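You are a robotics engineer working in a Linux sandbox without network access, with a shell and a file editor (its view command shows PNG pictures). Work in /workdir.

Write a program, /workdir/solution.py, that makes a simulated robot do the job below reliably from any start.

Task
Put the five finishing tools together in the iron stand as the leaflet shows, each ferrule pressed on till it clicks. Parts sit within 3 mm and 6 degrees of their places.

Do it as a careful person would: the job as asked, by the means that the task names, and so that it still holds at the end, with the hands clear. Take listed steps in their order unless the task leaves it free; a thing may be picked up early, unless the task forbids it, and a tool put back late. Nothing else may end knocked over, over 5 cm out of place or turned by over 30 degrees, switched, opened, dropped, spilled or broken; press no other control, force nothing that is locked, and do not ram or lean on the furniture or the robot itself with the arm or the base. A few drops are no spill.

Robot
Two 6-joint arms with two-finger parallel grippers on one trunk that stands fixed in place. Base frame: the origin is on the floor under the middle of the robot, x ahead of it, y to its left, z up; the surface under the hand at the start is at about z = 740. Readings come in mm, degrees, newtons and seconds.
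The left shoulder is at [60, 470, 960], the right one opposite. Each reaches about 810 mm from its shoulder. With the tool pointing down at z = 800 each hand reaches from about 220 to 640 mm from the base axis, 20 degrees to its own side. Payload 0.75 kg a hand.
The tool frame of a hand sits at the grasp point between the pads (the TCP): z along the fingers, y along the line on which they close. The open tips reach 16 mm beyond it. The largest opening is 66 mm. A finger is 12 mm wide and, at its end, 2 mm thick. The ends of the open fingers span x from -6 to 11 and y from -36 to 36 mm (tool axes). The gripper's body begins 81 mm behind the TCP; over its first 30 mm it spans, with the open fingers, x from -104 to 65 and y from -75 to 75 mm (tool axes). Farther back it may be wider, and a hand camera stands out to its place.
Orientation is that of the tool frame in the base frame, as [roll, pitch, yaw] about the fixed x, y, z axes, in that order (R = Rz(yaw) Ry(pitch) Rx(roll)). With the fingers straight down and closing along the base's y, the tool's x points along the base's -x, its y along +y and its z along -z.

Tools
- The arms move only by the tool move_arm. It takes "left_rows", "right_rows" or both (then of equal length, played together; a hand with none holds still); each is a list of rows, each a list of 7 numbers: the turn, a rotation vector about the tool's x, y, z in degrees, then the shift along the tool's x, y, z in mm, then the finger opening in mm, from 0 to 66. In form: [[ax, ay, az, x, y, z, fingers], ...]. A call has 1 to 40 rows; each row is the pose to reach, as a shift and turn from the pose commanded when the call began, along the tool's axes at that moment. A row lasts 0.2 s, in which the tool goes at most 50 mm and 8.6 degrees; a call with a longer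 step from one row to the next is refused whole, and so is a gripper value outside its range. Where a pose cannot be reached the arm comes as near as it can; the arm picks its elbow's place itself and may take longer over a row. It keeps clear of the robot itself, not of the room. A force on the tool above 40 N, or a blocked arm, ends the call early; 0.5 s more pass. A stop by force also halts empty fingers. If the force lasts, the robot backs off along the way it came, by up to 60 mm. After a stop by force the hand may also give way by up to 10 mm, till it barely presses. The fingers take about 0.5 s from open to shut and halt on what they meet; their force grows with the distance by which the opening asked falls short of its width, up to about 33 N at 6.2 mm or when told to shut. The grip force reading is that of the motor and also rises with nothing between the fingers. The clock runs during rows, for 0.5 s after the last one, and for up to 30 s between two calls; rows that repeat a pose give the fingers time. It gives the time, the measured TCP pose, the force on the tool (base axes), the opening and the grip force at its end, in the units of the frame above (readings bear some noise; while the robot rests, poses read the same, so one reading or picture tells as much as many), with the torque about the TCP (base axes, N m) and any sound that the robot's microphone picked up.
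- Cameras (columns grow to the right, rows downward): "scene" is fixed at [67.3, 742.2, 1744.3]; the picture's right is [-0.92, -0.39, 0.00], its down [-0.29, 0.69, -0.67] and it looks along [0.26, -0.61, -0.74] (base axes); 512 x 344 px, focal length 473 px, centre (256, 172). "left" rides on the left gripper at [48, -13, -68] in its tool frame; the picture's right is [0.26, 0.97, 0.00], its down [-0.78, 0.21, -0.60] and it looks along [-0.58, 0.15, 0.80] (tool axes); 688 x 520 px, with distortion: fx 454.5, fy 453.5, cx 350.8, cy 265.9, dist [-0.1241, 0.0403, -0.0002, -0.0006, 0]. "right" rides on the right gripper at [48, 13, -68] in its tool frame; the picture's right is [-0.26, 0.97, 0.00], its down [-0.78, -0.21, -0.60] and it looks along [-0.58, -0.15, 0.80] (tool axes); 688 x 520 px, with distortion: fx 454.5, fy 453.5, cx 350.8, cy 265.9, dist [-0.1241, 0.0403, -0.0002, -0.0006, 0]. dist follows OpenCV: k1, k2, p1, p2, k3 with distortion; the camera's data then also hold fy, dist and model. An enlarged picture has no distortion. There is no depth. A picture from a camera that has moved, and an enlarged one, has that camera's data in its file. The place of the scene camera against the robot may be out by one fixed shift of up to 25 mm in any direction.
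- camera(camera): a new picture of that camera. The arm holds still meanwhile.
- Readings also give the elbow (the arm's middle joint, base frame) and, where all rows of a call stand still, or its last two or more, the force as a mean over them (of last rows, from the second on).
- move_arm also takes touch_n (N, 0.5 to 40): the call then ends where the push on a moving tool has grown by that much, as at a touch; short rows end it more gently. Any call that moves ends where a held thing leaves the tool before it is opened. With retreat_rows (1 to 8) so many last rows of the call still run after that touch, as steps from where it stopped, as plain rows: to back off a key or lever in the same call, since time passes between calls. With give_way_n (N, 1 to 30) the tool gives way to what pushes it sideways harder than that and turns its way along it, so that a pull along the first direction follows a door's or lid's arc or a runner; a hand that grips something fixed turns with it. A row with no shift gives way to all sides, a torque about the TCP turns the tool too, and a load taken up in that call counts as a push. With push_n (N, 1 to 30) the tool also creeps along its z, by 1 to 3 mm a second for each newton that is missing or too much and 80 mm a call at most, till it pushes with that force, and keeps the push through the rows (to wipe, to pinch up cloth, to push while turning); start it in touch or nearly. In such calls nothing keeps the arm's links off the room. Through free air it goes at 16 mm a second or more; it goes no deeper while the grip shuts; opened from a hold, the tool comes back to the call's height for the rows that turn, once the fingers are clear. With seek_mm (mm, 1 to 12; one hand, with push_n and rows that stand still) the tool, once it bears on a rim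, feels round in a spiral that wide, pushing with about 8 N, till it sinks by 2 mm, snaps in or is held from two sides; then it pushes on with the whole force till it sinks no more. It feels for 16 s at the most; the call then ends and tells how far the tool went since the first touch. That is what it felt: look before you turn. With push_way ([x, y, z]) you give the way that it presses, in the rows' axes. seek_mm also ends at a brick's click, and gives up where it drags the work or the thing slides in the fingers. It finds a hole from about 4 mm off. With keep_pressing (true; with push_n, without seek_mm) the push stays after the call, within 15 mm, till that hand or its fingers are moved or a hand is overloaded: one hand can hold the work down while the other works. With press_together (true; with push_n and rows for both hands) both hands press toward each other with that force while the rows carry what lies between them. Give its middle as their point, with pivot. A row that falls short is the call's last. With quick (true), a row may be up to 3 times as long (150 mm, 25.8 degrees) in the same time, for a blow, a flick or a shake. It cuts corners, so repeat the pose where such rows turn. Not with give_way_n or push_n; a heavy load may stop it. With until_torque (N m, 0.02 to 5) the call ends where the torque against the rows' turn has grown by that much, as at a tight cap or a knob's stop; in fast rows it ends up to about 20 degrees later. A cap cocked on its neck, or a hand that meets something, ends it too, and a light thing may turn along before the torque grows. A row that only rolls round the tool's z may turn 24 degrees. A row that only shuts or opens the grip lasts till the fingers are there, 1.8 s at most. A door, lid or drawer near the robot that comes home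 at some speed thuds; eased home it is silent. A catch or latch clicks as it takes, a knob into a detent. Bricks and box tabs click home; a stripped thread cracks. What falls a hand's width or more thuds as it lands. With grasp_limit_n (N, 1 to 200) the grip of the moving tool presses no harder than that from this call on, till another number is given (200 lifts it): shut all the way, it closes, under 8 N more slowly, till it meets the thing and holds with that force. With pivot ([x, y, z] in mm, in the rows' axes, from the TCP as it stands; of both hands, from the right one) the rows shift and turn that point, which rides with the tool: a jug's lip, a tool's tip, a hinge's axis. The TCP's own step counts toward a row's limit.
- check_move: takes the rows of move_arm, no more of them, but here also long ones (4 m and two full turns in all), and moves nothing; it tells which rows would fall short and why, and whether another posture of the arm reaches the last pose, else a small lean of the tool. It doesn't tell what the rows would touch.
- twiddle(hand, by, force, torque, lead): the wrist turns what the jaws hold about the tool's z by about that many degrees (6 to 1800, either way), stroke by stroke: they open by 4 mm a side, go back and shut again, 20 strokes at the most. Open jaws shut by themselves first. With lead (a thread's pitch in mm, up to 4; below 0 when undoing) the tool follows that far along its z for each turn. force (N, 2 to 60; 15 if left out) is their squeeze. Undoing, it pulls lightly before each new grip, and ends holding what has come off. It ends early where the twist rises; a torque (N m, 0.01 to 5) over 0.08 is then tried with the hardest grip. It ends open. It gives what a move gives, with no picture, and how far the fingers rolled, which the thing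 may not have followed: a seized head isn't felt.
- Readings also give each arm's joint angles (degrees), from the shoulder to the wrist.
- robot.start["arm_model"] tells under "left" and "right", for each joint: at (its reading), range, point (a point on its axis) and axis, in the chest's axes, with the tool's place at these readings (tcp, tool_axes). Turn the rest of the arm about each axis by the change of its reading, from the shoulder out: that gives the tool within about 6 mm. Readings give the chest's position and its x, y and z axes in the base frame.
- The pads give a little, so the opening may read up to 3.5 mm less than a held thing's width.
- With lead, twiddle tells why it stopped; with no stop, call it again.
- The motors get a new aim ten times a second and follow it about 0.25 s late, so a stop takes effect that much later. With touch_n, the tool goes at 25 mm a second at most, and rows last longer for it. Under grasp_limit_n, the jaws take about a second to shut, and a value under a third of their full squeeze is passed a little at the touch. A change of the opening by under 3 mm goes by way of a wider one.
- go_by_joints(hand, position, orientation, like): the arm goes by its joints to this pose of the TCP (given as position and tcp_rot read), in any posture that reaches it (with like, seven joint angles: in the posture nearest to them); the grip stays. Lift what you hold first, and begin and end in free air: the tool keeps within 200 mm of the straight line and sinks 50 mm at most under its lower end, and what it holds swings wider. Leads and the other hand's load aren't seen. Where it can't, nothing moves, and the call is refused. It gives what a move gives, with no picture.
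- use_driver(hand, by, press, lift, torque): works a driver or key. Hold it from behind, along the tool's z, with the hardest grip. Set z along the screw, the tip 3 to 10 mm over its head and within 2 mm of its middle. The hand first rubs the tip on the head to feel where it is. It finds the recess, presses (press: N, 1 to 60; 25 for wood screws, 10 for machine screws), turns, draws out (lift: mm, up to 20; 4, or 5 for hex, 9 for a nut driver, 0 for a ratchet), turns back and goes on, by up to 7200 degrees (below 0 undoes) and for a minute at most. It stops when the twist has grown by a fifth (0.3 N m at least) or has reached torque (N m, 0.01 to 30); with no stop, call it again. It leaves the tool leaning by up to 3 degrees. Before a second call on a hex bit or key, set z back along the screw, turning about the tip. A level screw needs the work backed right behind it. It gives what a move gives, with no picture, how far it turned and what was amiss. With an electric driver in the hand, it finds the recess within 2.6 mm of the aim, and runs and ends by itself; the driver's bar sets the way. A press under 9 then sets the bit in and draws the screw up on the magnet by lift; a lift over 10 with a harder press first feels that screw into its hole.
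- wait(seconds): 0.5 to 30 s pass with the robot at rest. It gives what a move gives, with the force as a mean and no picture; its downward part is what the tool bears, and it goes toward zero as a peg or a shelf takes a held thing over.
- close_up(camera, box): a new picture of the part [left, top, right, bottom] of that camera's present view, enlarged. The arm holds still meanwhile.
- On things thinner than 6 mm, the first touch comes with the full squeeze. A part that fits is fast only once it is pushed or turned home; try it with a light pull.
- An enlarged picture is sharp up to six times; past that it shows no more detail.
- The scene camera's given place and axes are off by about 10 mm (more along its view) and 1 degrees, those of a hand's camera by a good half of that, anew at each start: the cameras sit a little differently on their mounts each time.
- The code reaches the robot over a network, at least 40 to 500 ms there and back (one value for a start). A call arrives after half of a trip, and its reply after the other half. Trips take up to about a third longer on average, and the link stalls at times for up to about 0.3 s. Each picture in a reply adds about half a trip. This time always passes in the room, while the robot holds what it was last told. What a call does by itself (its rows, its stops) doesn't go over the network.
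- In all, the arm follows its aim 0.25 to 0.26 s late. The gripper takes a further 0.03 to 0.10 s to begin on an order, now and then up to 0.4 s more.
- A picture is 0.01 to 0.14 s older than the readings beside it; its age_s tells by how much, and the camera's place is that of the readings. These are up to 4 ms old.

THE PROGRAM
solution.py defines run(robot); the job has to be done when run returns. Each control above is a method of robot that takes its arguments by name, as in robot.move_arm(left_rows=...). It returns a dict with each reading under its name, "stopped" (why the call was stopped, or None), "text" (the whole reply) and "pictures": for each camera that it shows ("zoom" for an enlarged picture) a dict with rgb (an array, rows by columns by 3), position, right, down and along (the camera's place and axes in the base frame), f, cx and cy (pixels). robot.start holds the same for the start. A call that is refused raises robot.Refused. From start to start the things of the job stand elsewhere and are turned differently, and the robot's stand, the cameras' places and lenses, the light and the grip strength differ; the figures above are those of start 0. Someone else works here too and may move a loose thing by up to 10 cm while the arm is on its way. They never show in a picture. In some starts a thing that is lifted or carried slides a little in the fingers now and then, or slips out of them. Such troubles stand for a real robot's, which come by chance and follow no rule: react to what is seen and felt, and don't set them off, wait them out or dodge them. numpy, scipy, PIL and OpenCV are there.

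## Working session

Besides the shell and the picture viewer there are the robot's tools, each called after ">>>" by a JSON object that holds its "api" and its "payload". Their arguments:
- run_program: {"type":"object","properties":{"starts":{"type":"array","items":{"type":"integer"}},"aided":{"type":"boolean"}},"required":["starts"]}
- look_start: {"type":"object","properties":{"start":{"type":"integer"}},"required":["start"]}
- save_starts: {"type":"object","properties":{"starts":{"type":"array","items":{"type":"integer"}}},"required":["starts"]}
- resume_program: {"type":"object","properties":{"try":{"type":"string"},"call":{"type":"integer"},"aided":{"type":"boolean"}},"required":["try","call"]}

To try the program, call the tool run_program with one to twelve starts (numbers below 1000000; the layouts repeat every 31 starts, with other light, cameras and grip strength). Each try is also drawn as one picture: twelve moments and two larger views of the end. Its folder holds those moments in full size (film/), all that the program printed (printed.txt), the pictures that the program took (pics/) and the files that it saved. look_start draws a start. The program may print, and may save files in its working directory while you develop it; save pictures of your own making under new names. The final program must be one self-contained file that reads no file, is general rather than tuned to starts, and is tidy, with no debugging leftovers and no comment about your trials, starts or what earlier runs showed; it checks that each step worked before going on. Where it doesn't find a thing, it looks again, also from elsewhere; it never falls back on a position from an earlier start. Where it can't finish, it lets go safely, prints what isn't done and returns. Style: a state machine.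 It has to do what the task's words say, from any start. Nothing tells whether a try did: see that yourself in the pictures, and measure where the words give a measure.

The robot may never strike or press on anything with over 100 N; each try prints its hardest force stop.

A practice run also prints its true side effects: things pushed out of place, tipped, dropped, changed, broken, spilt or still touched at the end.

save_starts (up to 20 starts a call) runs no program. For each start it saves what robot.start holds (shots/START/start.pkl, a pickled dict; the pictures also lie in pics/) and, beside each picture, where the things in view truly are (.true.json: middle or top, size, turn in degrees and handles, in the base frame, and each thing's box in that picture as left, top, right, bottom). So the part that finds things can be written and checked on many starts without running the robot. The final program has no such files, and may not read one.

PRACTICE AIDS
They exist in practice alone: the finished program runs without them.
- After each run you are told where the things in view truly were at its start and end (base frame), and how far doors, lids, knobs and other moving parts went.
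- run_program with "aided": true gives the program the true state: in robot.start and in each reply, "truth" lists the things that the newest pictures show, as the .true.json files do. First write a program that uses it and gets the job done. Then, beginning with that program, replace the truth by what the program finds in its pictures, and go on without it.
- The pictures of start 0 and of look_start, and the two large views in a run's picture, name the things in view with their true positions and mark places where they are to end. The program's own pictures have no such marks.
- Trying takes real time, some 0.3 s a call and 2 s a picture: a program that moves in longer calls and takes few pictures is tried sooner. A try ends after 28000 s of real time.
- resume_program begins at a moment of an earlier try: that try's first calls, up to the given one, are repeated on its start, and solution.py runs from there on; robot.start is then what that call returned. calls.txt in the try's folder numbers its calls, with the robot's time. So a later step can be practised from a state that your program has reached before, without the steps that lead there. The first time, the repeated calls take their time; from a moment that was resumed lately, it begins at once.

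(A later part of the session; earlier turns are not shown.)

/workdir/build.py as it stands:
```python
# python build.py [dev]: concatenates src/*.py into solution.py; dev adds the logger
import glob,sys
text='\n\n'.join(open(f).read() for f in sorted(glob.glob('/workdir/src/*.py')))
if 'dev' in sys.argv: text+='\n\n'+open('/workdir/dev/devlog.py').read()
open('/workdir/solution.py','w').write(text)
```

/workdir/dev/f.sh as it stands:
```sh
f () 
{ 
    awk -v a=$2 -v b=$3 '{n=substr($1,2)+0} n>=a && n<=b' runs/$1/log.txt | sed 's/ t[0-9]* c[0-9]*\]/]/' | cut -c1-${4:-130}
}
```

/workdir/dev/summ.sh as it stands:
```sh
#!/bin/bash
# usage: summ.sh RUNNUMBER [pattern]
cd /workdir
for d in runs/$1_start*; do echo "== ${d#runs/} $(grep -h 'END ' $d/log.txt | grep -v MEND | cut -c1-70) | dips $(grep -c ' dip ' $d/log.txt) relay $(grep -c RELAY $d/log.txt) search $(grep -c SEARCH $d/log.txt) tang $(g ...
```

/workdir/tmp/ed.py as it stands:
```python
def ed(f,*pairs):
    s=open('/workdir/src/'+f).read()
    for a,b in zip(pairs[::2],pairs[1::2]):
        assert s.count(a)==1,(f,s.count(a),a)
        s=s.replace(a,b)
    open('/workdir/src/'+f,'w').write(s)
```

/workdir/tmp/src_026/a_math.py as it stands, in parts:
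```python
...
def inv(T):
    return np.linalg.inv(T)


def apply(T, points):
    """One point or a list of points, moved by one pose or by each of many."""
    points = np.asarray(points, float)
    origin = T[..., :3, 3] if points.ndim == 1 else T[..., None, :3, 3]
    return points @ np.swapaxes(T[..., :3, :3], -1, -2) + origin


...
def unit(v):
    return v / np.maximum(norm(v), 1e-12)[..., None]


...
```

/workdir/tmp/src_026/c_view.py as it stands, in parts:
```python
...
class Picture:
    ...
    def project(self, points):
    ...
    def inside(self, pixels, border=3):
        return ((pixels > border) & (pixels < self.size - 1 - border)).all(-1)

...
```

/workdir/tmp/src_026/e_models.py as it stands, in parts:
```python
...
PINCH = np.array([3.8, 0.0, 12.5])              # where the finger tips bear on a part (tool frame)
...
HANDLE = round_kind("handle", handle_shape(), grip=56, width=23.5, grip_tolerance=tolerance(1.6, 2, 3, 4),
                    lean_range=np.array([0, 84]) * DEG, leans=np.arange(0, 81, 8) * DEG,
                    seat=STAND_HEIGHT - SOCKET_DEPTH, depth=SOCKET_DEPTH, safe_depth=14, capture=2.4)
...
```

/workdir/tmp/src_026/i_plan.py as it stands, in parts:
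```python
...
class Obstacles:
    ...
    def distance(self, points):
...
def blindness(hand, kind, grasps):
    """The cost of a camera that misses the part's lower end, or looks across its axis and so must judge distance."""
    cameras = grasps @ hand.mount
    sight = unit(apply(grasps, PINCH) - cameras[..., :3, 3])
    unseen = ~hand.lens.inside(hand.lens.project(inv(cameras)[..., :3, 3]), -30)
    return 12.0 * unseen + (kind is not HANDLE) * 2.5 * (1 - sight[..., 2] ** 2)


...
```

```bash
cd /workdir; python - <<'E'
import sys; sys.path.insert(0,'tmp')
from ed import ed
ed('i_plan.py','''    """The cost of a camera that misses the part's lower end, or looks across its axis and so must judge distance."""
    cameras = grasps @ hand.mount
    sight = unit(apply(grasps, PINCH) - cameras[..., :3, 3])
    unseen = ~hand.lens.inside(hand.lens.project(inv(cameras)[..., :3, 3]), -30)
    return 12.0 * unseen + (kind is not HANDLE) * 2.5 * (1 - sight[..., 2] ** 2)
''','''    """The cost of a poor view of a held part's lower end. That of a handle is hidden when seen along its axis;
    the other parts need a finer aim, which suffers when it is seen across the axis."""
    cameras = grasps @ hand.mount
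    across = 1 - unit(apply(grasps, PINCH) - cameras[..., :3, 3])[..., 2] ** 2
    pixels = hand.lens.project(inv(cameras)[..., :3, 3])
    unseen = np.clip(1 - np.minimum(pixels, hand.lens.size - pixels).min(-1) / 55, 0, 1)
    return 12 * unseen + (1.5 * np.exp(-across / 0.03) if kind is HANDLE else 2.5 * across)
''')
E
python build.py dev; awk 'length>120' src/*.py; cat tmp/CAP; ls tmp/STOP 2>/dev/null; df -h /workdir | tail -1; du -sh runs
```

```text
75
/dev/vda        252G  8.7G   73G  11% /
6.6G	runs
```

>>> {"api": "run_program", "payload": {"starts": [24,25,26,28,29,61,97,100,116,95,111,112]}}

```text
start 24: the program ran to its end; ended at 1424 s after 679 calls; force stops 0; side effects: none; picture: runs/027_start24/film.png
truly, at the start (base frame, mm): iron tool stand middle [510.0, 41.0, 757.0], turned -88.0 degrees; red handle middle [463.0, 250.0, 785.0], turned -116.0 degrees; star head middle [310.0, -43.0, 749.0], turned 130.0 degrees; yellow handle middle [439.0, 177.0, 785.0], turned 102.0 degrees; ring head middle [399.0, -54.0, 748.0], turned 96.0 degrees; green handle middle [575.0, 209.0, 785.0], turned 122.0 degrees; bar head middle [573.0, -276.0, 746.0], turned 149.0 degrees; blue handle middle [305.0, 191.0, 785.0], turned 123.0 degrees; cross head middle [376.0, -245.0, 748.0], turned -61.0 degrees; white handle middle [525.0, -116.0, 785.0], turned -177.0 degrees; triangle head middle [343.0, 73.0, 750.0], turned -131.0 degrees; ferrule middle [391.0, 323.0, 747.0], turned 168.0 degrees; ferrule middle [405.0, 11.0, 747.0], turned -21.0 degrees; ferrule middle [574.0, 260.0, 747.0], turned -45.0 degrees; ferrule middle [444.0, 33.0, 747.0], turned -85.0 degrees; ferrule middle [483.0, -232.0, 747.0], turned 162.0 degrees
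truly, at the end (base frame, mm): iron tool stand middle [510.0, 41.0, 757.0], turned -88.0 degrees; red handle middle [506.0, 141.0, 795.0], turned -114.0 degrees; star head middle [505.0, 139.0, 845.0], turned 128.0 degrees; yellow handle middle [509.0, 91.0, 795.0], turned 85.0 degrees; ring head middle [509.0, 91.0, 845.0], turned 121.0 degrees; green handle middle [510.0, 41.0, 795.0], turned 68.0 degrees; bar head middle [511.0, 41.0, 845.0], turned 94.0 degrees; blue handle middle [512.0, -9.0, 795.0], turned -74.0 degrees; cross head middle [513.0, -9.0, 845.0], turned 93.0 degrees; white handle middle [514.0, -59.0, 795.0], turned -174.0 degrees; triangle head middle [512.0, -62.0, 845.0], turned 152.0 degrees; ferrule middle [512.0, -9.0, 833.0], turned 7.0 degrees; ferrule middle [509.0, 91.0, 833.0], turned 13.0 degrees; ferrule middle [510.0, 41.0, 833.0], turned -92.0 degrees; ferrule middle [506.0, 141.0, 833.0], turned -134.0 degrees; ferrule middle [514.0, -59.0, 833.0], turned 67.0 degrees

start 25: the program ran to its end; ended at 1246 s after 714 calls; force stops 0; side effects: none; picture: runs/027_start25/film.png
truly, at the start (base frame, mm): iron tool stand middle [602.0, 44.0, 757.0], turned -88.0 degrees; red handle middle [459.0, 351.0, 785.0], turned -165.0 degrees; star head middle [344.0, -113.0, 749.0], turned -79.0 degrees; yellow handle middle [437.0, 209.0, 785.0], turned -5.0 degrees; ring head middle [516.0, -36.0, 748.0], turned -86.0 degrees; green handle middle [486.0, 68.0, 785.0], turned -83.0 degrees; bar head middle [639.0, -203.0, 746.0], turned -18.0 degrees; blue handle middle [439.0, 40.0, 785.0], turned 130.0 degrees; cross head middle [432.0, -60.0, 748.0], turned 137.0 degrees; white handle middle [350.0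, 52.0, 785.0], turned 28.0 degrees; triangle head middle [477.0, -206.0, 750.0], turned -113.0 degrees; ferrule middle [358.0, 120.0, 747.0], turned -90.0 degrees; ferrule middle [768.0, 374.0, 747.0], turned 83.0 degrees; ferrule middle [567.0, 263.0, 747.0], turned -50.0 degrees; ferrule middle [640.0, 330.0, 747.0], turned -114.0 degrees; ferrule middle [303.0, 149.0, 747.0], turned -90.0 degrees
truly, at the end (base frame, mm): iron tool stand middle [602.0, 44.0, 757.0], turned -88.0 degrees; red handle middle [599.0, 143.0, 795.0], turned -159.0 degrees; star head middle [599.0, 144.0, 845.0], turned -15.0 degrees; yellow handle middle [600.0, 94.0, 795.0], turned 117.0 degrees; ring head middle [600.0, 93.0, 845.0], turned 98.0 degrees; green handle middle [602.0, 44.0, 795.0], turned 8.0 degrees; bar head middle [602.0, 44.0, 845.0], turned 91.0 degrees; blue handle middle [604.0, -6.0, 795.0], turned 47.0 degrees; cross head middle [604.0, -6.0, 845.0], turned 91.0 degrees; white handle middle [605.0, -57.0, 795.0], turned -78.0 degrees; triangle head middle [603.0, -59.0, 845.0], turned 151.0 degrees; ferrule middle [604.0, -6.0, 833.0], turned 20.0 degrees; ferrule middle [600.0, 94.0, 833.0], turned -18.0 degrees; ferrule middle [605.0, -57.0, 833.0], turned 175.0 degrees; brown mailer left inner wall middle [335.0, -519.0, 741.0], turned to -0.0 degrees (shut 90.0, open 0.0); brown mailer left wall top middle [335.0, -550.0, 741.0], turned to -0.0 degrees (shut 90.0, open 0.0)
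truly, parts that move: brown mailer left inner wall turns from 90 (shut) to 0 (open) degrees: -0 at the start, -0 to -0 on the way, -0 at the end; brown mailer left wall top turns from 90 (shut) to 0 (open) degrees: -0 at the start, -0 to -0 on the way, -0 at the end

start 26: the program ran to its end; ended at 1475 s after 732 calls; force stops 0; side effects: none; picture: runs/027_start26/film.png
truly, at the start (base frame, mm): iron tool stand middle [481.0, 72.0, 757.0], turned -84.0 degrees; red handle middle [412.0, 172.0, 785.0], turned -70.0 degrees; star head middle [489.0, -236.0, 749.0], turned 46.0 degrees; yellow handle middle [392.0, -63.0, 785.0], turned -8.0 degrees; ring head middle [656.0, -213.0, 748.0], turned 20.0 degrees; green handle middle [540.0, 268.0, 785.0], turned -114.0 degrees; bar head middle [342.0, 164.0, 746.0], turned 100.0 degrees; blue handle middle [303.0, 245.0, 785.0], turned -180.0 degrees; cross head middle [362.0, 1.0, 748.0], turned 59.0 degrees; white handle middle [421.0, 341.0, 785.0], turned -18.0 degrees; triangle head middle [578.0, 163.0, 750.0], turned -4.0 degrees; ferrule middle [636.0, 331.0, 747.0], turned -154.0 degrees; ferrule middle [376.0, 95.0, 747.0], turned -178.0 degrees; ferrule middle [569.0, 102.0, 747.0], turned -144.0 degrees; ferrule middle [581.0, 7.0, 747.0], turned -144.0 degrees; ferrule middle [324.0, -128.0, 747.0], turned -148.0 degrees
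truly, at the end (base frame, mm): iron tool stand middle [481.0, 72.0, 757.0], turned -84.0 degrees; red handle middle [470.0, 171.0, 795.0], turned -67.0 degrees; star head middle [469.0, 170.0, 845.0], turned 131.0 degrees; yellow handle middle [476.0, 122.0, 795.0], turned -44.0 degrees; ring head middle [476.0, 122.0, 845.0], turned 101.0 degrees; green handle middle [481.0, 72.0, 795.0], turned -146.0 degrees; bar head middle [481.0, 72.0, 845.0], turned 96.0 degrees; blue handle middle [487.0, 22.0, 795.0], turned -67.0 degrees; cross head middle [486.0, 22.0, 845.0], turned -175.0 degrees; white handle middle [492.0, -28.0, 795.0], turned 107.0 degrees; triangle head middle [491.0, -31.0, 845.0], turned 156.0 degrees; ferrule middle [492.0, -28.0, 833.0], turned -145.0 degrees; ferrule middle [481.0, 72.0, 833.0], turned -134.0 degrees; ferrule middle [476.0, 122.0, 833.0], turned -89.0 degrees; ferrule middle [487.0, 22.0, 833.0], turned 9.0 degrees; brown mailer left inner wall middle [285.0, -519.0, 741.0], turned to -0.0 degrees (shut 90.0, open 0.0)
truly, parts that move: brown mailer left inner wall turns from 90 (shut) to 0 (open) degrees: -0 at the start, -0 to -0 on the way, -0 at the end

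start 28: the program ran to its end; ended at 1097 s after 710 calls; force stops 0; side effects: none; picture: runs/027_start28/film.png
truly, at the start (base frame, mm): iron tool stand middle [523.0, 47.0, 757.0], turned -92.0 degrees; red handle middle [506.0, 293.0, 785.0], turned -97.0 degrees; star head middle [365.0, -150.0, 749.0], turned -90.0 degrees; yellow handle middle [429.0, 30.0, 785.0], turned -115.0 degrees; ring head middle [375.0, -61.0, 748.0], turned 100.0 degrees; green handle middle [357.0, 86.0, 785.0], turned 44.0 degrees; bar head middle [422.0, 115.0, 746.0], turned 139.0 degrees; blue handle middle [394.0, 274.0, 785.0], turned -86.0 degrees; cross head middle [595.0, 65.0, 748.0], turned 179.0 degrees; white handle middle [539.0, 349.0, 785.0], turned 8.0 degrees; triangle head middle [348.0, -91.0, 750.0], turned -23.0 degrees; ferrule middle [625.0, 269.0, 747.0], turned -66.0 degrees; ferrule middle [470.0, 226.0, 747.0], turned 5.0 degrees; ferrule middle [549.0, 262.0, 747.0], turned 96.0 degrees; ferrule middle [625.0, 206.0, 747.0], turned -12.0 degrees; ferrule middle [568.0, -194.0, 747.0], turned -7.0 degrees
truly, at the end (base frame, mm): iron tool stand middle [523.0, 47.0, 757.0], turned -92.0 degrees; red handle middle [526.0, 147.0, 795.0], turned -98.0 degrees; star head middle [527.0, 148.0, 845.0], turned -20.0 degrees; yellow handle middle [525.0, 97.0, 795.0], turned -122.0 degrees; ring head middle [526.0, 97.0, 845.0], turned 128.0 degrees; green handle middle [524.0, 47.0, 795.0], turned 36.0 degrees; bar head middle [524.0, 47.0, 845.0], turned 90.0 degrees; blue handle middle [522.0, -3.0, 795.0], turned -170.0 degrees; cross head middle [522.0, -2.0, 845.0], turned 178.0 degrees; white handle middle [521.0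, -52.0, 795.0], turned 97.0 degrees; triangle head middle [519.0, -56.0, 845.0], turned 147.0 degrees; ferrule middle [522.0, -3.0, 833.0], turned -85.0 degrees; ferrule middle [526.0, 147.0, 833.0], turned -47.0 degrees; ferrule middle [525.0, 97.0, 833.0], turned 85.0 degrees; ferrule middle [524.0, 47.0, 833.0], turned 33.0 degrees; ferrule middle [521.0, -53.0, 833.0], turned 11.0 degrees

start 29: the program ran to its end; ended at 1368 s after 893 calls; force stops 0; side effects: none; picture: runs/027_start29/film.png
truly, at the start (base frame, mm): iron tool stand middle [584.0, 99.0, 757.0], turned -89.0 degrees; red handle middle [674.0, 384.0, 785.0], turned -19.0 degrees; star head middle [467.0, 33.0, 749.0], turned 146.0 degrees; yellow handle middle [607.0, 306.0, 785.0], turned 56.0 degrees; ring head middle [488.0, -41.0, 748.0], turned -141.0 degrees; green handle middle [375.0, 237.0, 785.0], turned -57.0 degrees; bar head middle [587.0, -65.0, 746.0], turned 101.0 degrees; blue handle middle [451.0, 251.0, 785.0], turned -116.0 degrees; cross head middle [573.0, -230.0, 748.0], turned 91.0 degrees; white handle middle [475.0, 194.0, 785.0], turned -24.0 degrees; triangle head middle [392.0, 70.0, 750.0], turned -51.0 degrees; ferrule middle [625.0, 359.0, 747.0], turned 136.0 degrees; ferrule middle [516.0, -204.0, 747.0], turned 164.0 degrees; ferrule middle [453.0, 115.0, 747.0], turned 35.0 degrees; ferrule middle [457.0, -182.0, 747.0], turned 131.0 degrees; ferrule middle [401.0, 9.0, 747.0], turned 164.0 degrees
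truly, at the end (base frame, mm): iron tool stand middle [584.0, 99.0, 757.0], turned -89.0 degrees; red handle middle [583.0, 199.0, 795.0], turned -37.0 degrees; yellow handle middle [583.0, 149.0, 795.0], turned 0.0 degrees; ring head middle [584.0, 149.0, 845.0], turned 113.0 degrees; green handle middle [583.0, 99.0, 795.0], turned 38.0 degrees; bar head middle [584.0, 99.0, 845.0], turned -90.0 degrees; blue handle middle [584.0, 49.0, 795.0], turned 11.0 degrees; cross head middle [585.0, 49.0, 845.0], turned 90.0 degrees; white handle middle [585.0, -1.0, 795.0], turned 89.0 degrees; triangle head middle [583.0, -3.0, 845.0], turned 150.0 degrees; ferrule middle [585.0, -1.0, 833.0], turned 79.0 degrees; ferrule middle [583.0, 199.0, 833.0], turned 10.0 degrees; ferrule middle [584.0, 49.0, 833.0], turned 174.0 degrees; brown mailer left inner wall middle [335.0, -519.0, 741.0], turned to -0.0 degrees (shut 90.0, open 0.0); brown mailer left wall top middle [335.0, -550.0, 741.0], turned to -0.0 degrees (shut 90.0, open 0.0); brown mailer left outer wall middle [335.0, -582.0, 741.0], turned to -0.0 degrees (shut 90.0, open 0.0)
truly, parts that move: brown mailer left inner wall turns from 90 (shut) to 0 (open) degrees: -0 at the start, -0 to -0 on the way, -0 at the end; brown mailer left lid wing turns from 90 (shut) to 0 (open) degrees: 0 at the start, 0 to 0 on the way, 0 at the end; brown mailer left wall top turns from 90 (shut) to 0 (open) degrees: -0 at the start, -0 to -0 on the way, -0 at the end; brown mailer left outer wall turns from 90 (shut) to 0 (open) degrees: -0 at the start, -0 to -0 on the way, -0 at the end

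start 61: the program ran to its end; ended at 1221 s after 775 calls; force stops 0; side effects: none; picture: runs/027_start61/film.png
truly, at the start (base frame, mm): iron tool stand middle [491.0, 78.0, 757.0], turned -93.0 degrees; red handle middle [570.0, 175.0, 785.0], turned 96.0 degrees; star head middle [510.0, -223.0, 749.0], turned 133.0 degrees; yellow handle middle [331.0, 165.0, 785.0], turned 91.0 degrees; ring head middle [467.0, -74.0, 748.0], turned -14.0 degrees; green handle middle [247.0, 167.0, 785.0], turned 57.0 degrees; bar head middle [406.0, 177.0, 746.0], turned 145.0 degrees; blue handle middle [316.0, 364.0, 785.0], turned -10.0 degrees; cross head middle [284.0, 49.0, 748.0], turned -170.0 degrees; white handle middle [305.0, 122.0, 785.0], turned 160.0 degrees; triangle head middle [376.0, 62.0, 750.0], turned 35.0 degrees; ferrule middle [576.0, -59.0, 747.0], turned 127.0 degrees; ferrule middle [362.0, -33.0, 747.0], turned 6.0 degrees; ferrule middle [393.0, 334.0, 747.0], turned -159.0 degrees; ferrule middle [399.0, -44.0, 747.0], turned 88.0 degrees; ferrule middle [560.0, -6.0, 747.0], turned 144.0 degrees
truly, at the end (base frame, mm): iron tool stand middle [491.0, 78.0, 757.0], turned -93.0 degrees; red handle middle [497.0, 178.0, 795.0], turned 87.0 degrees; yellow handle middle [494.0, 128.0, 795.0], turned 154.0 degrees; ring head middle [494.0, 129.0, 845.0], turned -109.0 degrees; green handle middle [491.0, 79.0, 795.0], turned 28.0 degrees; bar head middle [491.0, 79.0, 845.0], turned 87.0 degrees; blue handle middle [488.0, 29.0, 795.0], turned 80.0 degrees; cross head middle [489.0, 29.0, 845.0], turned 86.0 degrees; white handle middle [485.0, -22.0, 795.0], turned 140.0 degrees; triangle head middle [484.0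, -25.0, 845.0], turned 146.0 degrees; ferrule middle [488.0, 29.0, 833.0], turned 135.0 degrees; ferrule middle [485.0, -22.0, 833.0], turned 77.0 degrees; ferrule middle [494.0, 128.0, 833.0], turned 47.0 degrees; ferrule middle [491.0, 79.0, 833.0], turned 102.0 degrees; red wedge middle [435.0, 495.0, 751.0], turned -90.0 degrees; letter m type middle [435.0, 420.0, 752.0], turned -90.0 degrees
Not done: the blue tool's ferrule

start 97: the program ran to its end; ended at 1329 s after 825 calls; force stops 0; side effects: none; picture: runs/027_start97/film.png
truly, at the start (base frame, mm): iron tool stand middle [512.0, 122.0, 757.0], turned -88.0 degrees; red handle middle [324.0, 344.0, 785.0], turned 10.0 degrees; star head middle [405.0, 101.0, 749.0], turned 75.0 degrees; yellow handle middle [554.0, 415.0, 785.0], turned -49.0 degrees; ring head middle [535.0, -26.0, 748.0], turned 12.0 degrees; green handle middle [446.0, 250.0, 785.0], turned 79.0 degrees; bar head middle [409.0, -153.0, 746.0], turned -178.0 degrees; blue handle middle [385.0, 346.0, 785.0], turned 134.0 degrees; cross head middle [405.0, 167.0, 748.0], turned 85.0 degrees; white handle middle [644.0, 382.0, 785.0], turned -12.0 degrees; triangle head middle [333.0, -118.0, 750.0], turned 162.0 degrees; ferrule middle [509.0, 313.0, 747.0], turned -82.0 degrees; ferrule middle [271.0, -20.0, 747.0], turned -64.0 degrees; ferrule middle [584.0, 116.0, 747.0], turned 96.0 degrees; ferrule middle [315.0, 152.0, 747.0], turned 84.0 degrees; ferrule middle [355.0, 220.0, 747.0], turned 96.0 degrees
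truly, at the end (base frame, mm): iron tool stand middle [512.0, 122.0, 757.0], turned -88.0 degrees; red handle middle [508.0, 222.0, 795.0], turned 116.0 degrees; star head middle [508.0, 223.0, 845.0], turned -15.0 degrees; yellow handle middle [510.0, 172.0, 795.0], turned -89.0 degrees; ring head middle [510.0, 172.0, 845.0], turned -174.0 degrees; green handle middle [511.0, 123.0, 795.0], turned 67.0 degrees; bar head middle [512.0, 123.0, 845.0], turned 93.0 degrees; blue handle middle [514.0, 72.0, 795.0], turned 106.0 degrees; cross head middle [514.0, 73.0, 845.0], turned 92.0 degrees; white handle middle [516.0, 22.0, 795.0], turned 43.0 degrees; triangle head middle [514.0, 19.0, 845.0], turned 152.0 degrees; ferrule middle [510.0, 172.0, 833.0], turned -18.0 degrees; ferrule middle [516.0, 22.0, 833.0], turned -22.0 degrees; ferrule middle [508.0, 222.0, 833.0], turned -69.0 degrees; ferrule middle [514.0, 72.0, 833.0], turned -78.0 degrees; ferrule middle [511.0, 123.0, 833.0], turned 93.0 degrees

start 100: the program ran to its end; ended at 1302 s after 664 calls; force stops 0; side effects: none; picture: runs/027_start100/film.png
truly, at the start (base frame, mm): iron tool stand middle [510.0, 30.0, 757.0], turned -90.0 degrees; red handle middle [573.0, 51.0, 785.0], turned 13.0 degrees; star head middle [437.0, -13.0, 749.0], turned -32.0 degrees; yellow handle middle [423.0, 55.0, 785.0], turned -66.0 degrees; ring head middle [281.0, 75.0, 748.0], turned -143.0 degrees; green handle middle [422.0, 264.0, 785.0], turned 164.0 degrees; bar head middle [293.0, -132.0, 750.0], turned -171.0 degrees; blue handle middle [454.0, 135.0, 785.0], turned -172.0 degrees; cross head middle [353.0, -56.0, 748.0], turned -81.0 degrees; white handle middle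 [318.0, 236.0, 785.0], turned 111.0 degrees; triangle head middle [519.0, -242.0, 750.0], turned -48.0 degrees; ferrule middle [534.0, 245.0, 747.0], turned -146.0 degrees; ferrule middle [297.0, -164.0, 747.0], turned 108.0 degrees; ferrule middle [558.0, 188.0, 747.0], turned -151.0 degrees; ferrule middle [332.0, 90.0, 747.0], turned -115.0 degrees; ferrule middle [582.0, 143.0, 747.0], turned -82.0 degrees
truly, at the end (base frame, mm): iron tool stand middle [510.0, 30.0, 757.0], turned -90.0 degrees; red handle middle [510.0, 130.0, 795.0], turned -24.0 degrees; star head middle [509.0, 129.0, 845.0], turned 126.0 degrees; yellow handle middle [510.0, 80.0, 795.0], turned -34.0 degrees; ring head middle [510.0, 80.0, 845.0], turned 126.0 degrees; green handle middle [510.0, 30.0, 795.0], turned 152.0 degrees; bar head middle [511.0, 30.0, 845.0], turned 89.0 degrees; blue handle middle [510.0, -20.0, 795.0], turned -112.0 degrees; cross head middle [511.0, -20.0, 845.0], turned 90.0 degrees; white handle middle [510.0, -70.0, 795.0], turned -107.0 degrees; triangle head middle [508.0, -73.0, 845.0], turned 149.0 degrees; ferrule middle [510.0, 130.0, 833.0], turned 177.0 degrees; ferrule middle [510.0, -70.0, 833.0], turned 19.0 degrees; ferrule middle [510.0, 80.0, 833.0], turned -172.0 degrees; ferrule middle [510.0, -20.0, 833.0], turned -82.0 degrees; ferrule middle [510.0, 30.0, 833.0], turned -138.0 degrees

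start 116: the program ran to its end; ended at 1371 s after 660 calls; force stops 0; side effects: none; picture: runs/027_start116/film.png
truly, at the start (base frame, mm): iron tool stand middle [341.0, -84.0, 757.0], turned 173.0 degrees; red handle middle [447.0, 237.0, 785.0], turned 124.0 degrees; star head middle [412.0, 131.0, 749.0], turned -2.0 degrees; yellow handle middle [580.0, -42.0, 785.0], turned -9.0 degrees; ring head middle [546.0, 34.0, 748.0], turned 69.0 degrees; green handle middle [626.0, 321.0, 785.0], turned 61.0 degrees; bar head middle [518.0, -47.0, 746.0], turned -107.0 degrees; blue handle middle [535.0, 288.0, 785.0], turned 124.0 degrees; cross head middle [554.0, -264.0, 748.0], turned -74.0 degrees; white handle middle [487.0, 107.0, 785.0], turned -143.0 degrees; triangle head middle [355.0, -237.0, 750.0], turned 132.0 degrees; ferrule middle [510.0, 186.0, 747.0], turned -67.0 degrees; ferrule middle [537.0, 118.0, 747.0], turned 171.0 degrees; ferrule middle [351.0, 116.0, 747.0], turned 74.0 degrees; ferrule middle [313.0, 76.0, 747.0], turned 96.0 degrees; ferrule middle [554.0, 165.0, 747.0], turned 33.0 degrees
truly, at the end (base frame, mm): iron tool stand middle [341.0, -84.0, 757.0], turned 173.0 degrees; red handle middle [441.0, -97.0, 795.0], turned -44.0 degrees; star head middle [440.0, -96.0, 845.0], turned 29.0 degrees; yellow handle middle [391.0, -91.0, 795.0], turned -128.0 degrees; ring head middle [391.0, -91.0, 845.0], turned 16.0 degrees; green handle middle [341.0, -84.0, 795.0], turned 5.0 degrees; bar head middle [341.0, -84.0, 845.0], turned 170.0 degrees; blue handle middle [292.0, -78.0, 795.0], turned 70.0 degrees; cross head middle [292.0, -78.0, 845.0], turned 172.0 degrees; white handle middle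 [242.0, -72.0, 795.0], turned -147.0 degrees; triangle head middle [241.0, -75.0, 845.0], turned 170.0 degrees; ferrule middle [441.0, -97.0, 833.0], turned 11.0 degrees; ferrule middle [391.0, -91.0, 833.0], turned -165.0 degrees; ferrule middle [292.0, -78.0, 833.0], turned 53.0 degrees; ferrule middle [242.0, -72.0, 833.0], turned -55.0 degrees; ferrule middle [341.0, -84.0, 833.0], turned 50.0 degrees
truly, parts that move: brown mailer left inner wall turns from 90 (shut) to 0 (open) degrees: -0 at the start, -0 to -0 on the way, -0 at the end
Not done: the yellow tool's handle

start 95: the program ran to its end; ended at 1454 s after 770 calls; force stops 0; side effects: none; picture: runs/027_start95/film.png
truly, at the start (base frame, mm): iron tool stand middle [514.0, 38.0, 757.0], turned -91.0 degrees; red handle middle [449.0, 114.0, 785.0], turned -64.0 degrees; star head middle [606.0, -228.0, 749.0], turned -5.0 degrees; yellow handle middle [578.0, 224.0, 785.0], turned -41.0 degrees; ring head middle [257.0, -13.0, 748.0], turned 12.0 degrees; green handle middle [448.0, 230.0, 785.0], turned -108.0 degrees; bar head middle [569.0, -128.0, 746.0], turned -97.0 degrees; blue handle middle [429.0, 168.0, 785.0], turned -84.0 degrees; cross head middle [376.0, -31.0, 748.0], turned 176.0 degrees; white handle middle [415.0, 65.0, 785.0], turned 73.0 degrees; triangle head middle [509.0, -228.0, 750.0], turned 61.0 degrees; ferrule middle [339.0, 53.0, 747.0], turned -171.0 degrees; ferrule middle [580.0, 107.0, 747.0], turned -154.0 degrees; ferrule middle [377.0, 286.0, 747.0], turned -133.0 degrees; ferrule middle [358.0, -267.0, 747.0], turned -116.0 degrees; ferrule middle [375.0, 118.0, 747.0], turned -133.0 degrees
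truly, at the end (base frame, mm): iron tool stand middle [514.0, 38.0, 757.0], turned -91.0 degrees; red handle middle [516.0, 139.0, 795.0], turned -39.0 degrees; yellow handle middle [515.0, 89.0, 795.0], turned -141.0 degrees; green handle middle [514.0, 38.0, 795.0], turned -135.0 degrees; blue handle middle [512.0, -11.0, 795.0], turned 47.0 degrees; cross head middle [512.0, -12.0, 845.0], turned 89.0 degrees; white handle middle [512.0, -62.0, 795.0], turned 47.0 degrees; triangle head middle [510.0, -64.0, 845.0], turned 149.0 degrees; ferrule middle [512.0, -11.0, 833.0], turned -153.0 degrees; ferrule middle [512.0, -62.0, 833.0], turned 28.0 degrees; ferrule middle [514.0, 38.0, 833.0], turned -92.0 degrees; banded wax cake middle [445.0, -460.0, 748.0], turned -94.0 degrees; brown mailer left inner wall middle [285.0, -569.0, 741.0], turned to -0.0 degrees (shut 90.0, open 0.0); brown mailer left wall top middle [285.0, -600.0, 741.0], turned to -0.0 degrees (shut 90.0, open 0.0); brown mailer left outer wall middle [285.0, -633.0, 741.0], turned to -0.0 degrees (shut 90.0, open 0.0); brown mailer left back ear middle [364.0, -643.0, 741.0], turned to 0.0 degrees (shut 90.0, open 0.0)
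truly, parts that move: brown mailer left inner wall turns from 90 (shut) to 0 (open) degrees: -0 at the start, -0 to -0 on the way, -0 at the end; brown mailer left wall top turns from 90 (shut) to 0 (open) degrees: -0 at the start, -0 to -0 on the way, -0 at the end; brown mailer left outer wall turns from 90 (shut) to 0 (open) degrees: -0 at the start, -0 to -0 on the way, -0 at the end; brown mailer left back ear turns from 90 (shut) to 0 (open) degrees: 0 at the start, 0 to 0 on the way, 0 at the end

start 111: the program ran to its end; ended at 1491 s after 801 calls; force stops 0; side effects: none; picture: runs/027_start111/film.png
truly, at the start (base frame, mm): iron tool stand middle [510.0, 30.0, 757.0], turned -90.0 degrees; red handle middle [410.0, 243.0, 785.0], turned 114.0 degrees; star head middle [579.0, -252.0, 749.0], turned -111.0 degrees; yellow handle middle [436.0, 134.0, 785.0], turned -98.0 degrees; ring head middle [370.0, 142.0, 748.0], turned -5.0 degrees; green handle middle [617.0, 293.0, 785.0], turned -173.0 degrees; bar head middle [666.0, -214.0, 746.0], turned -170.0 degrees; blue handle middle [486.0, 204.0, 785.0], turned -102.0 degrees; cross head middle [326.0, -80.0, 748.0], turned -70.0 degrees; white handle middle [376.0, 26.0, 785.0], turned -103.0 degrees; triangle head middle [561.0, -48.0, 750.0], turned -179.0 degrees; ferrule middle [428.0, 324.0, 747.0], turned -123.0 degrees; ferrule middle [305.0, 28.0, 747.0], turned 154.0 degrees; ferrule middle [410.0, -44.0, 747.0], turned -5.0 degrees; ferrule middle [503.0, -274.0, 747.0], turned 97.0 degrees; ferrule middle [290.0, 150.0, 747.0], turned -5.0 degrees
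truly, at the end (base frame, mm): iron tool stand middle [510.0, 30.0, 757.0], turned -90.0 degrees; red handle middle [510.0, 130.0, 795.0], turned 131.0 degrees; star head middle [510.0, 129.0, 845.0], turned 125.0 degrees; yellow handle middle [510.0, 80.0, 795.0], turned -138.0 degrees; ring head middle [510.0, 80.0, 845.0], turned 106.0 degrees; green handle middle [510.0, 30.0, 795.0], turned 122.0 degrees; bar head middle [510.0, 30.0, 845.0], turned 91.0 degrees; blue handle middle [510.0, -20.0, 795.0], turned 24.0 degrees; cross head middle [510.0, -19.0, 845.0], turned 91.0 degrees; white handle middle [510.0, -70.0, 795.0], turned -114.0 degrees; triangle head middle [509.0, -73.0, 845.0], turned 150.0 degrees; ferrule middle [510.0, 130.0, 833.0], turned 47.0 degrees; ferrule middle [510.0, 80.0, 833.0], turned -167.0 degrees; ferrule middle [510.0, 30.0, 833.0], turned -52.0 degrees; ferrule middle [510.0, -70.0, 833.0], turned 164.0 degrees; ferrule middle [510.0, -20.0, 833.0], turned -63.0 degrees

start 112: the program ran to its end; ended at 1274 s after 697 calls; force stops 0; side effects: none; picture: runs/027_start112/film.png
truly, at the start (base frame, mm): iron tool stand middle [526.0, 75.0, 757.0], turned -76.0 degrees; red handle middle [615.0, 41.0, 785.0], turned -152.0 degrees; star head middle [341.0, 74.0, 749.0], turned 59.0 degrees; yellow handle middle [648.0, 332.0, 785.0], turned -53.0 degrees; ring head middle [434.0, -28.0, 748.0], turned 9.0 degrees; green handle middle [314.0, 327.0, 785.0], turned 124.0 degrees; bar head middle [630.0, 143.0, 746.0], turned -83.0 degrees; blue handle middle [397.0, 262.0, 785.0], turned 178.0 degrees; cross head middle [524.0, -168.0, 748.0], turned 43.0 degrees; white handle middle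 [302.0, 175.0, 785.0], turned 164.0 degrees; triangle head middle [617.0, -24.0, 750.0], turned -165.0 degrees; ferrule middle [439.0, 286.0, 747.0], turned 168.0 degrees; ferrule middle [421.0, 209.0, 747.0], turned -131.0 degrees; ferrule middle [531.0, 280.0, 747.0], turned 47.0 degrees; ferrule middle [623.0, -188.0, 747.0], turned -84.0 degrees; ferrule middle [312.0, -118.0, 747.0], turned -4.0 degrees
truly, at the end (base frame, mm): iron tool stand middle [527.0, 75.0, 757.0], turned -76.0 degrees; red handle middle [502.0, 172.0, 795.0], turned -36.0 degrees; yellow handle middle [514.0, 124.0, 795.0], turned -100.0 degrees; ring head middle [515.0, 124.0, 845.0], turned 130.0 degrees; green handle middle [527.0, 75.0, 795.0], turned -132.0 degrees; bar head middle [527.0, 75.0, 845.0], turned 102.0 degrees; blue handle middle [539.0, 27.0, 795.0], turned -87.0 degrees; cross head middle [539.0, 27.0, 845.0], turned -166.0 degrees; white handle middle [551.0, -22.0, 795.0], turned 127.0 degrees; triangle head middle [551.0, -25.0, 845.0], turned 165.0 degrees; ferrule middle [514.0, 124.0, 833.0], turned -139.0 degrees; ferrule middle [527.0, 75.0, 833.0], turned 27.0 degrees; ferrule middle [551.0, -22.0, 833.0], turned -65.0 degrees; ferrule middle [539.0, 27.0, 833.0], turned 15.0 degrees; brown mailer left inner wall middle [335.0, -519.0, 741.0], turned to -0.0 degrees (shut 90.0, open 0.0); brown mailer left wall top middle [335.0, -550.0, 741.0], turned to -0.0 degrees (shut 90.0, open 0.0)
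truly, parts that move: brown mailer left inner wall turns from 90 (shut) to 0 (open) degrees: -0 at the start, -0 to -0 on the way, -0 at the end; brown mailer left wall top turns from 90 (shut) to 0 (open) degrees: -0 at the start, -0 to -0 on the way, -0 at the end
```

```bash
cd /workdir; dev/summ.sh 027 | cut -c1-140; grep -n "blue tool's ferrule" runs/027_start61/log.txt | cut -c1-140; grep "yellow tool's handle" runs/027_start116/log.txt | cut -c1-140
```

```text
== 027_start100 [664 t1302 c255] END real 34 min, rss 258 MB | dips 19 relay 1 search 1 tang 0
[541] MISHAP grip the part is not to be seen
== 027_start111 [801 t1490 c319] END real 40 min, rss 917 MB | dips 16 relay 3 search 2 tang 1
[559] STOPPED stopped in row 17 (left hand): the held thing left the tool; the commanded p
[561] MISHAP travel the move was stopped
[646] MISHAP grip the part is not to be seen
[688] MEND the green tool's bar
== 027_start112 [697 t1274 c225] END real 33 min, rss 255 MB | dips 16 relay 2 search 0 tang 1
== 027_start116 [660 t1370 c259] END real 36 min, rss 264 MB | dips 15 relay 0 search 1 tang 0
[87] DOUBT_STAND 
== 027_start24 [679 t1423 c234] END real 36 min, rss 256 MB | dips 19 relay 1 search 0 tang 0
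== 027_start25 [714 t1246 c227] END real 33 min, rss 258 MB | dips 16 relay 1 search 2 tang 0
[302] MISHAP grip the part is not to be seen
[477] MEND the white tool's ferrule
== 027_start26 [732 t1475 c272] END real 37 min, rss 254 MB | dips 16 relay 2 search 2 tang 0
[573] STOPPED stopped in row 24 (right hand): the held thing left the tool; the commanded 
[575] MISHAP travel the move was stopped
[636] STOPPED stopped in row 7 (left hand): the held thing left the tool; the commanded po
[638] MISHAP pick_up the move was stopped
== 027_start28 [710 t1097 c240] END real 32 min, rss 259 MB | dips 18 relay 2 search 0 tang 0
== 027_start29 [893 t1368 c296] END real 38 min, rss 255 MB | dips 30 relay 3 search 1 tang 0
[282] MISHAP grip the part is not to be seen
[496] MEND the green tool's ferrule
== 027_start61 [775 t1220 c280] END real 35 min, rss 258 MB | dips 18 relay 1 search 0 tang 0
[393] MEND the blue tool's ferrule
[418] MEND the blue tool's ferrule
[441] MEND the blue tool's ferrule
[468] MEND the blue tool's ferrule
[490] MEND the blue tool's ferrule
== 027_start95 [770 t1454 c274] END real 38 min, rss 318 MB | dips 18 relay 2 search 0 tang 0
[551] MISHAP grip the part is not to be seen
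[592] MEND the green tool's bar
[618] MEND the green tool's bar
== 027_start97 [825 t1329 c301] END real 37 min, rss 995 MB | dips 21 relay 2 search 3 tang 0
[62] SHOVE ring[531.9 -25.6 747.7] right cost 25.3 [42.0  0.0  0.0] -> [563.2 -20.7 747.7]
[746] MISHAP grip the part is not to be seen
[753] MISHAP grip the part is not to be seen
288:[364 t598 c168] FIT the blue tool's ferrule
308:[393 t628 c173]   fault the blue tool's ferrule high [-0.1  0.2 -0.2] tilt 0.7
309:[393 t628 c173] MEND the blue tool's ferrule
325:[418 t668 c178]   fault the blue tool's ferrule high [-0.3  0.1  0.2] tilt 0.4
326:[418 t668 c178] MEND the blue tool's ferrule
342:[441 t695 c184]   fault the blue tool's ferrule high [-0.8  0.2  0.5] tilt 0.3
343:[441 t695 c184] MEND the blue tool's ferrule
359:[468 t737 c192]   fault the blue tool's ferrule high [-1.0  0.1  0.4] tilt 0.5
360:[468 t737 c192] MEND the blue tool's ferrule
376:[490 t764 c199]   fault the blue tool's ferrule high [-1.0 -0.1  0.4] tilt 0.5
377:[490 t764 c199] MEND the blue tool's ferrule
393:[515 t803 c206]   fault the blue tool's ferrule high [-0.7 -0.2  0.5] tilt 0.4
602:[775 t1220 c280]   fault the blue tool's ferrule high [-0.3 -0.0 -0.1] tilt 0.1
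[121 t361 c142] FIT the yellow tool's handle
[143 t401 c144]   fault the yellow tool's handle None [-0.3 -0.4  0.2] tilt 0.1
[660 t1370 c259]   fault the yellow tool's handle out [-4.2  2.9 -0.9] tilt 1.2
```

```bash
cd /workdir; . dev/f.sh; f 027_start61 362 420 150; grep -n HEARD runs/027_start61/log.txt; echo; f 027_start25 455 500 150
```

```text
[363] WEIGH_UP 
[364]  pic84 wide r stan:0.67/0.9 ring:0.87/0.0 ferr*:0.83/0.7
[364]   turn cost 0.7 lean 25f cant -0 pinch at [-0.3 -0.0  8.1]
[364] FIT the blue tool's ferrule
[366]  pic85 wide r stan:0.78/2.4 red^:0.88/0.7 blue^:0.79/0.0 gree^:0.78/0.1 yell^:0.69/0.0 bar:0.74/0.0 ferr*:0.89/0.6 ferr^:0.94/0.0 ferr^:0.93/0.1
[368]  pic86 zoom r stan:0.76/0.2 blue^:0.86/0.1 gree^:0.73/0.7 ferr*:0.86/0.1
[371]  pic87 zoom r stan:0.92/0.1 blue^:0.86/0.1 gree^:0.94/0.2 ferr*:0.88/0.1
[375]   steer 0.8 4 [-0.1 -0.6 -1.5 -0.6  0.4 -0.8]
[376]   dip [-1.1 -2.3 -4.6]
[376] SEAT depth 4.6
[377]   press 5.0 went 2.6 [ 0.2  0.3 -6.2  0.1 -0.0 -0.9] F [-3.9 -5.1  2.8]
[378]   press 5.0 went 2.0 [ 0.1 -0.2 -4.2  0.0 -0.0 -1.0] F [-3.7 -4.7  3.3]
[379]   press 5.0 went 3.5 [-0.4  0.5 -0.7  0.2 -0.1 -0.6] F [ -7.1 -10.3   1.4]
[380]   press 3.2 went 0.3 [-0.1 -0.5 -0.4 -0.1 -0.2 -0.5] F [-7.0 -8.1  1.9]
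[381]   press 4.9 went 0.2 [-0.6 -1.2 -0.2 -0.3 -0.1 -0.5] F [-7.5 -9.5  4.4]
[382]   press 6.7 went 0.8 [-1.5 -1.2  0.6 -0.1  0.2 -0.6] F [2.3 2.7 5.8]
[383]   press 6.5 went -0.0 [-1.5 -1.1  0.6 -0.1  0.2 -0.4] F [ -9.4 -12.9   4.7]
[384]   press 8.5 went 0.0 [-2.0 -1.6  0.6 -0.2  0.1 -0.2] F [-10.0 -13.5   6.3]
[385]   press 10.5 went -0.1 [-2.0 -1.7  0.5 -0.2 -0.1  0.1] F [ -8.7 -12.0   6.4]
[386] RELEASE depth 13.6
[391] CHECK 
[392]  pic88 wide r stan:0.81/0.0 red^:0.77/0.2 blue^:0.71/0.0 gree^:0.70/0.6 yell^:0.71/0.0 whit^:0.70/0.6 tria:0.81/0.0 bar:0.71/0.0 ferr^:0.98/0.3 
[393]  pic89 zoom r stan:0.60/0.3 blue^:0.70/0.6 gree^:0.70/0.5 whit^:0.88/0.1 ferr^:0.96/0.5 ferr^:0.88/0.1
[393]   fault the blue tool's ferrule high [-0.1  0.2 -0.2] tilt 0.7
[393] MEND the blue tool's ferrule
[396]  pic90 wide l stan:0.72/0.4 blue^:0.70/0.3 gree^:0.79/0.1 whit^:0.76/0.3 tria:0.80/0.0 cros:0.82/0.1 ring:0.79/0.0 ferr^:0.98/0.5 ferr^:0.96/0.1
[398]  pic91 wide l stan:0.63/0.1 blue^:0.75/0.2 whit^:0.79/0.2 tria:0.80/0.0 ring:0.79/0.0 ferr^:0.98/0.1
[402]   steer 0.9 3 [-0.0  0.7  0.9  0.3  0.7  0.1]
[404]   width 18.3
[405]  pic92 zoom l stan:0.67/0.0 blue^:0.75/0.8 whit^:0.73/0.3 ferr*:0.98/0.4
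[405] SEAT depth 13.4
[406]   press 2.5 went 0.1 [-1.4  1.0  0.1  0.8  0.4  1.2] F [-9.3  8.3  4.4]
[407]   press 4.5 went 0.0 [-1.5  1.2  0.1  0.7  0.3  1.7] F [-8.5  8.2  4.8]
[408]   press 6.5 went -0.0 [-1.4  1.2  0.1  0.5  0.2  2.0] F [-6.4  7.9  5.0]
[409]   press 8.5 went 0.4 [-2.1  2.1  0.5  0.4  0.2  2.1] F [-8.8  9.1  8.2]
[410]   press 10.5 went -0.1 [-3.4  2.7  0.4  0.4  0.3  2.1] F [-8.0  9.1 10.2]
[411] RELEASE depth 13.5
[416] CHECK 
[417]  pic93 wide l stan:0.61/0.0 blue^:0.74/0.5 whit^:0.78/0.0 tria:0.80/0.0 cros:0.82/0.0 ring:0.81/0.0 ferr^:0.99/0.9
[418]  pic94 zoom l stan:0.56/0.1 blue^:0.73/0.2 whit^:0.80/0.1 ring:0.78/0.0 ferr^:0.96/0.3
[418]   fault the blue tool's ferrule high [-0.3  0.1  0.2] tilt 0.4
[418] MEND the blue tool's ferrule
[420]  pic95 wide l stan:0.72/0.2 blue^:0.74/0.0 gree^:0.82/0.1 whit^:0.77/0.0 tria:0.82/0.0 cros:0.82/0.0 ring:0.74/0.0 ferr^:0.98/0.1
216:[266 t448 c142] HEARD heard: snap
247:[307 t511 c155] HEARD heard: snap
272:[342 t570 c163] HEARD heard: snap
413:[543 t844 c211] HEARD heard: snap

[455]  pic105 zoom l whit^:0.78/0.3 ferr*:0.60/0.4
[457]  pic106 zoom l whit^:0.62/0.1 ferr*:0.60/0.2
[460]   steer 0.9 3 [-0.4 -0.2  1.0 -0.7 -0.8 -0.1]
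[461]   dip [-0.1  1.4 -5.8]
[461] SEAT depth 5.8
[462]   press 5.0 went 4.0 [-0.7  0.9 -3.6 -1.0 -1.1  0.1] F [-9.8 12.9  6.8]
[463]   press 5.0 went -0.0 [-1.7  3.6 -3.6 -0.5 -1.1  0.1] F [-10.4  14.2   7.1]
[464]   press 7.0 went 0.6 [-2.1  2.4 -3.0 -0.7 -1.7 -0.5] F [-11.1  15.1   6.6]
[465]   press 9.0 went 0.7 [-2.3  2.8 -2.3 -0.8 -2.0 -0.5] F [ 0.9 -0.5  5.9]
[466]   press 10.8 went 1.3 [-1.8  3.1 -1.1 -0.9 -2.3 -0.5] F [-11.0  14.3   7.3]
[467]   press 9.6 went 1.0 [-1.8  2.7 -0.1 -1.1 -2.8 -0.8] F [-12.2  15.3   7.3]
[468]   press 8.6 went 0.3 [-2.1  2.2  0.2 -1.2 -2.9 -1.0] F [-11.3  14.3   7.1]
[469]   press 10.5 went -0.2 [-2.6  2.9  0.0 -1.1 -1.9 -0.5] F [  9.6 -13.1   1.2]
[470] RELEASE depth 7.5
[475] CHECK 
[476]  pic107 wide l blue^:0.72/0.3 whit^:0.64/0.2 ferr^:0.92/0.0 ferr^:0.53/4.9
[477]  pic108 zoom l blue^:0.70/0.2 whit^:0.88/0.1 ferr^:0.97/0.0 ferr^:x1
[477]   fault the white tool's ferrule high [-2.1 -2.4  1.8] tilt 0.4
[477] MEND the white tool's ferrule
[480]  pic109 wide r stan:0.61/0.1 blue^:0.57/0.9 bar:0.53/0.2 cros:0.68/0.1 ring:0.81/0.2 ferr^:0.73/0.1 ferr^:0.85/0.6 ferr^:0.81/3.1
[483]  pic110 wide r stan:0.76/0.0 blue^:0.63/0.5 gree^:0.74/1.2 whit^:0.53/0.5 ring:0.80/0.4 ferr^:0.78/0.0 ferr^:0.89/0.3 ferr^:0.84/0.1
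[486]   steer 0.6 2 [-0.6  0.4 -0.6 -0.4  0.5  0.0]
[488]   width 18.3
[489]  pic111 zoom r stan:0.80/0.6 blue^:0.74/0.3 whit^:0.78/0.2 ferr^:0.93/0.0 ferr*:0.84/1.2
[489] SEAT depth 12.3
[490] HEARD heard: snap
[490]   press 3.6 went 1.0 [-0.8  0.1 -0.1 -1.3  2.6 -0.6] F [-5.2 -3.5  2.0]
[491] RELEASE depth 13.3
[496] CHECK 
[497]  pic112 wide r stan:0.65/0.1 gree^:0.69/1.5 bar:0.57/0.1 cros:0.68/0.0 ring:0.80/0.2 ferr^:0.72/0.0 ferr^:0.90/0.0 ferr^:0.89/1.3
[498]  pic113 zoom r stan:0.53/0.1 whit^:0.58/2.1 ferr^:0.93/0.1 ferr^:0.95/0.0
[498]   fault the white tool's ferrule None [ 1.0 -0.2  0.4] tilt 0.2
[498] CHOOSE 
[498] PICK ring[513.7 -38.6 747.4] left cost 5.0 w13 lean 61f cant 0 slot
```

```bash
cd /workdir; sed -n '376,392p' runs/027_start61/calls.txt | cut -c1-400; ls runs/027_start61; grep -c . runs/027_start61/calls.txt; for d in runs/02[4567]_start*; do echo -n "$(grep -c HEARD $d/log.txt) "; done; echo; cat runs/02[4567]_start*/log.txt | grep HEARD | sed 's/.*HEARD//' | sort | uniq -c
```

```text
376 612.7 s move_arm
377 613.5 s move_arm
378 614.2 s move_arm
379 615.0 s move_arm
380 615.8 s move_arm
381 616.6 s move_arm
382 617.4 s move_arm
383 618.2 s move_arm
384 618.9 s move_arm
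385 619.7 s move_arm
386 620.5 s move_arm
387 621.4 s move_arm
388 622.5 s move_arm
389 624.1 s move_arm
390 625.9 s move_arm
391 628.0 s move_arm
392 628.1 s camera
calls.txt
chart.npz
film
film.png
log.txt
nudges.txt
pics
printed.txt
snap
solution.py
775
5 5 5 5 5 0 5 5 5 5 5 5 5 5 5 5 5 5 5 5 5 5 5 5 5 5 5 5 5 5 5 5 5 5 5 5 5 5 5 5 5 5 5 4 5 5 
    224  heard: snap
```

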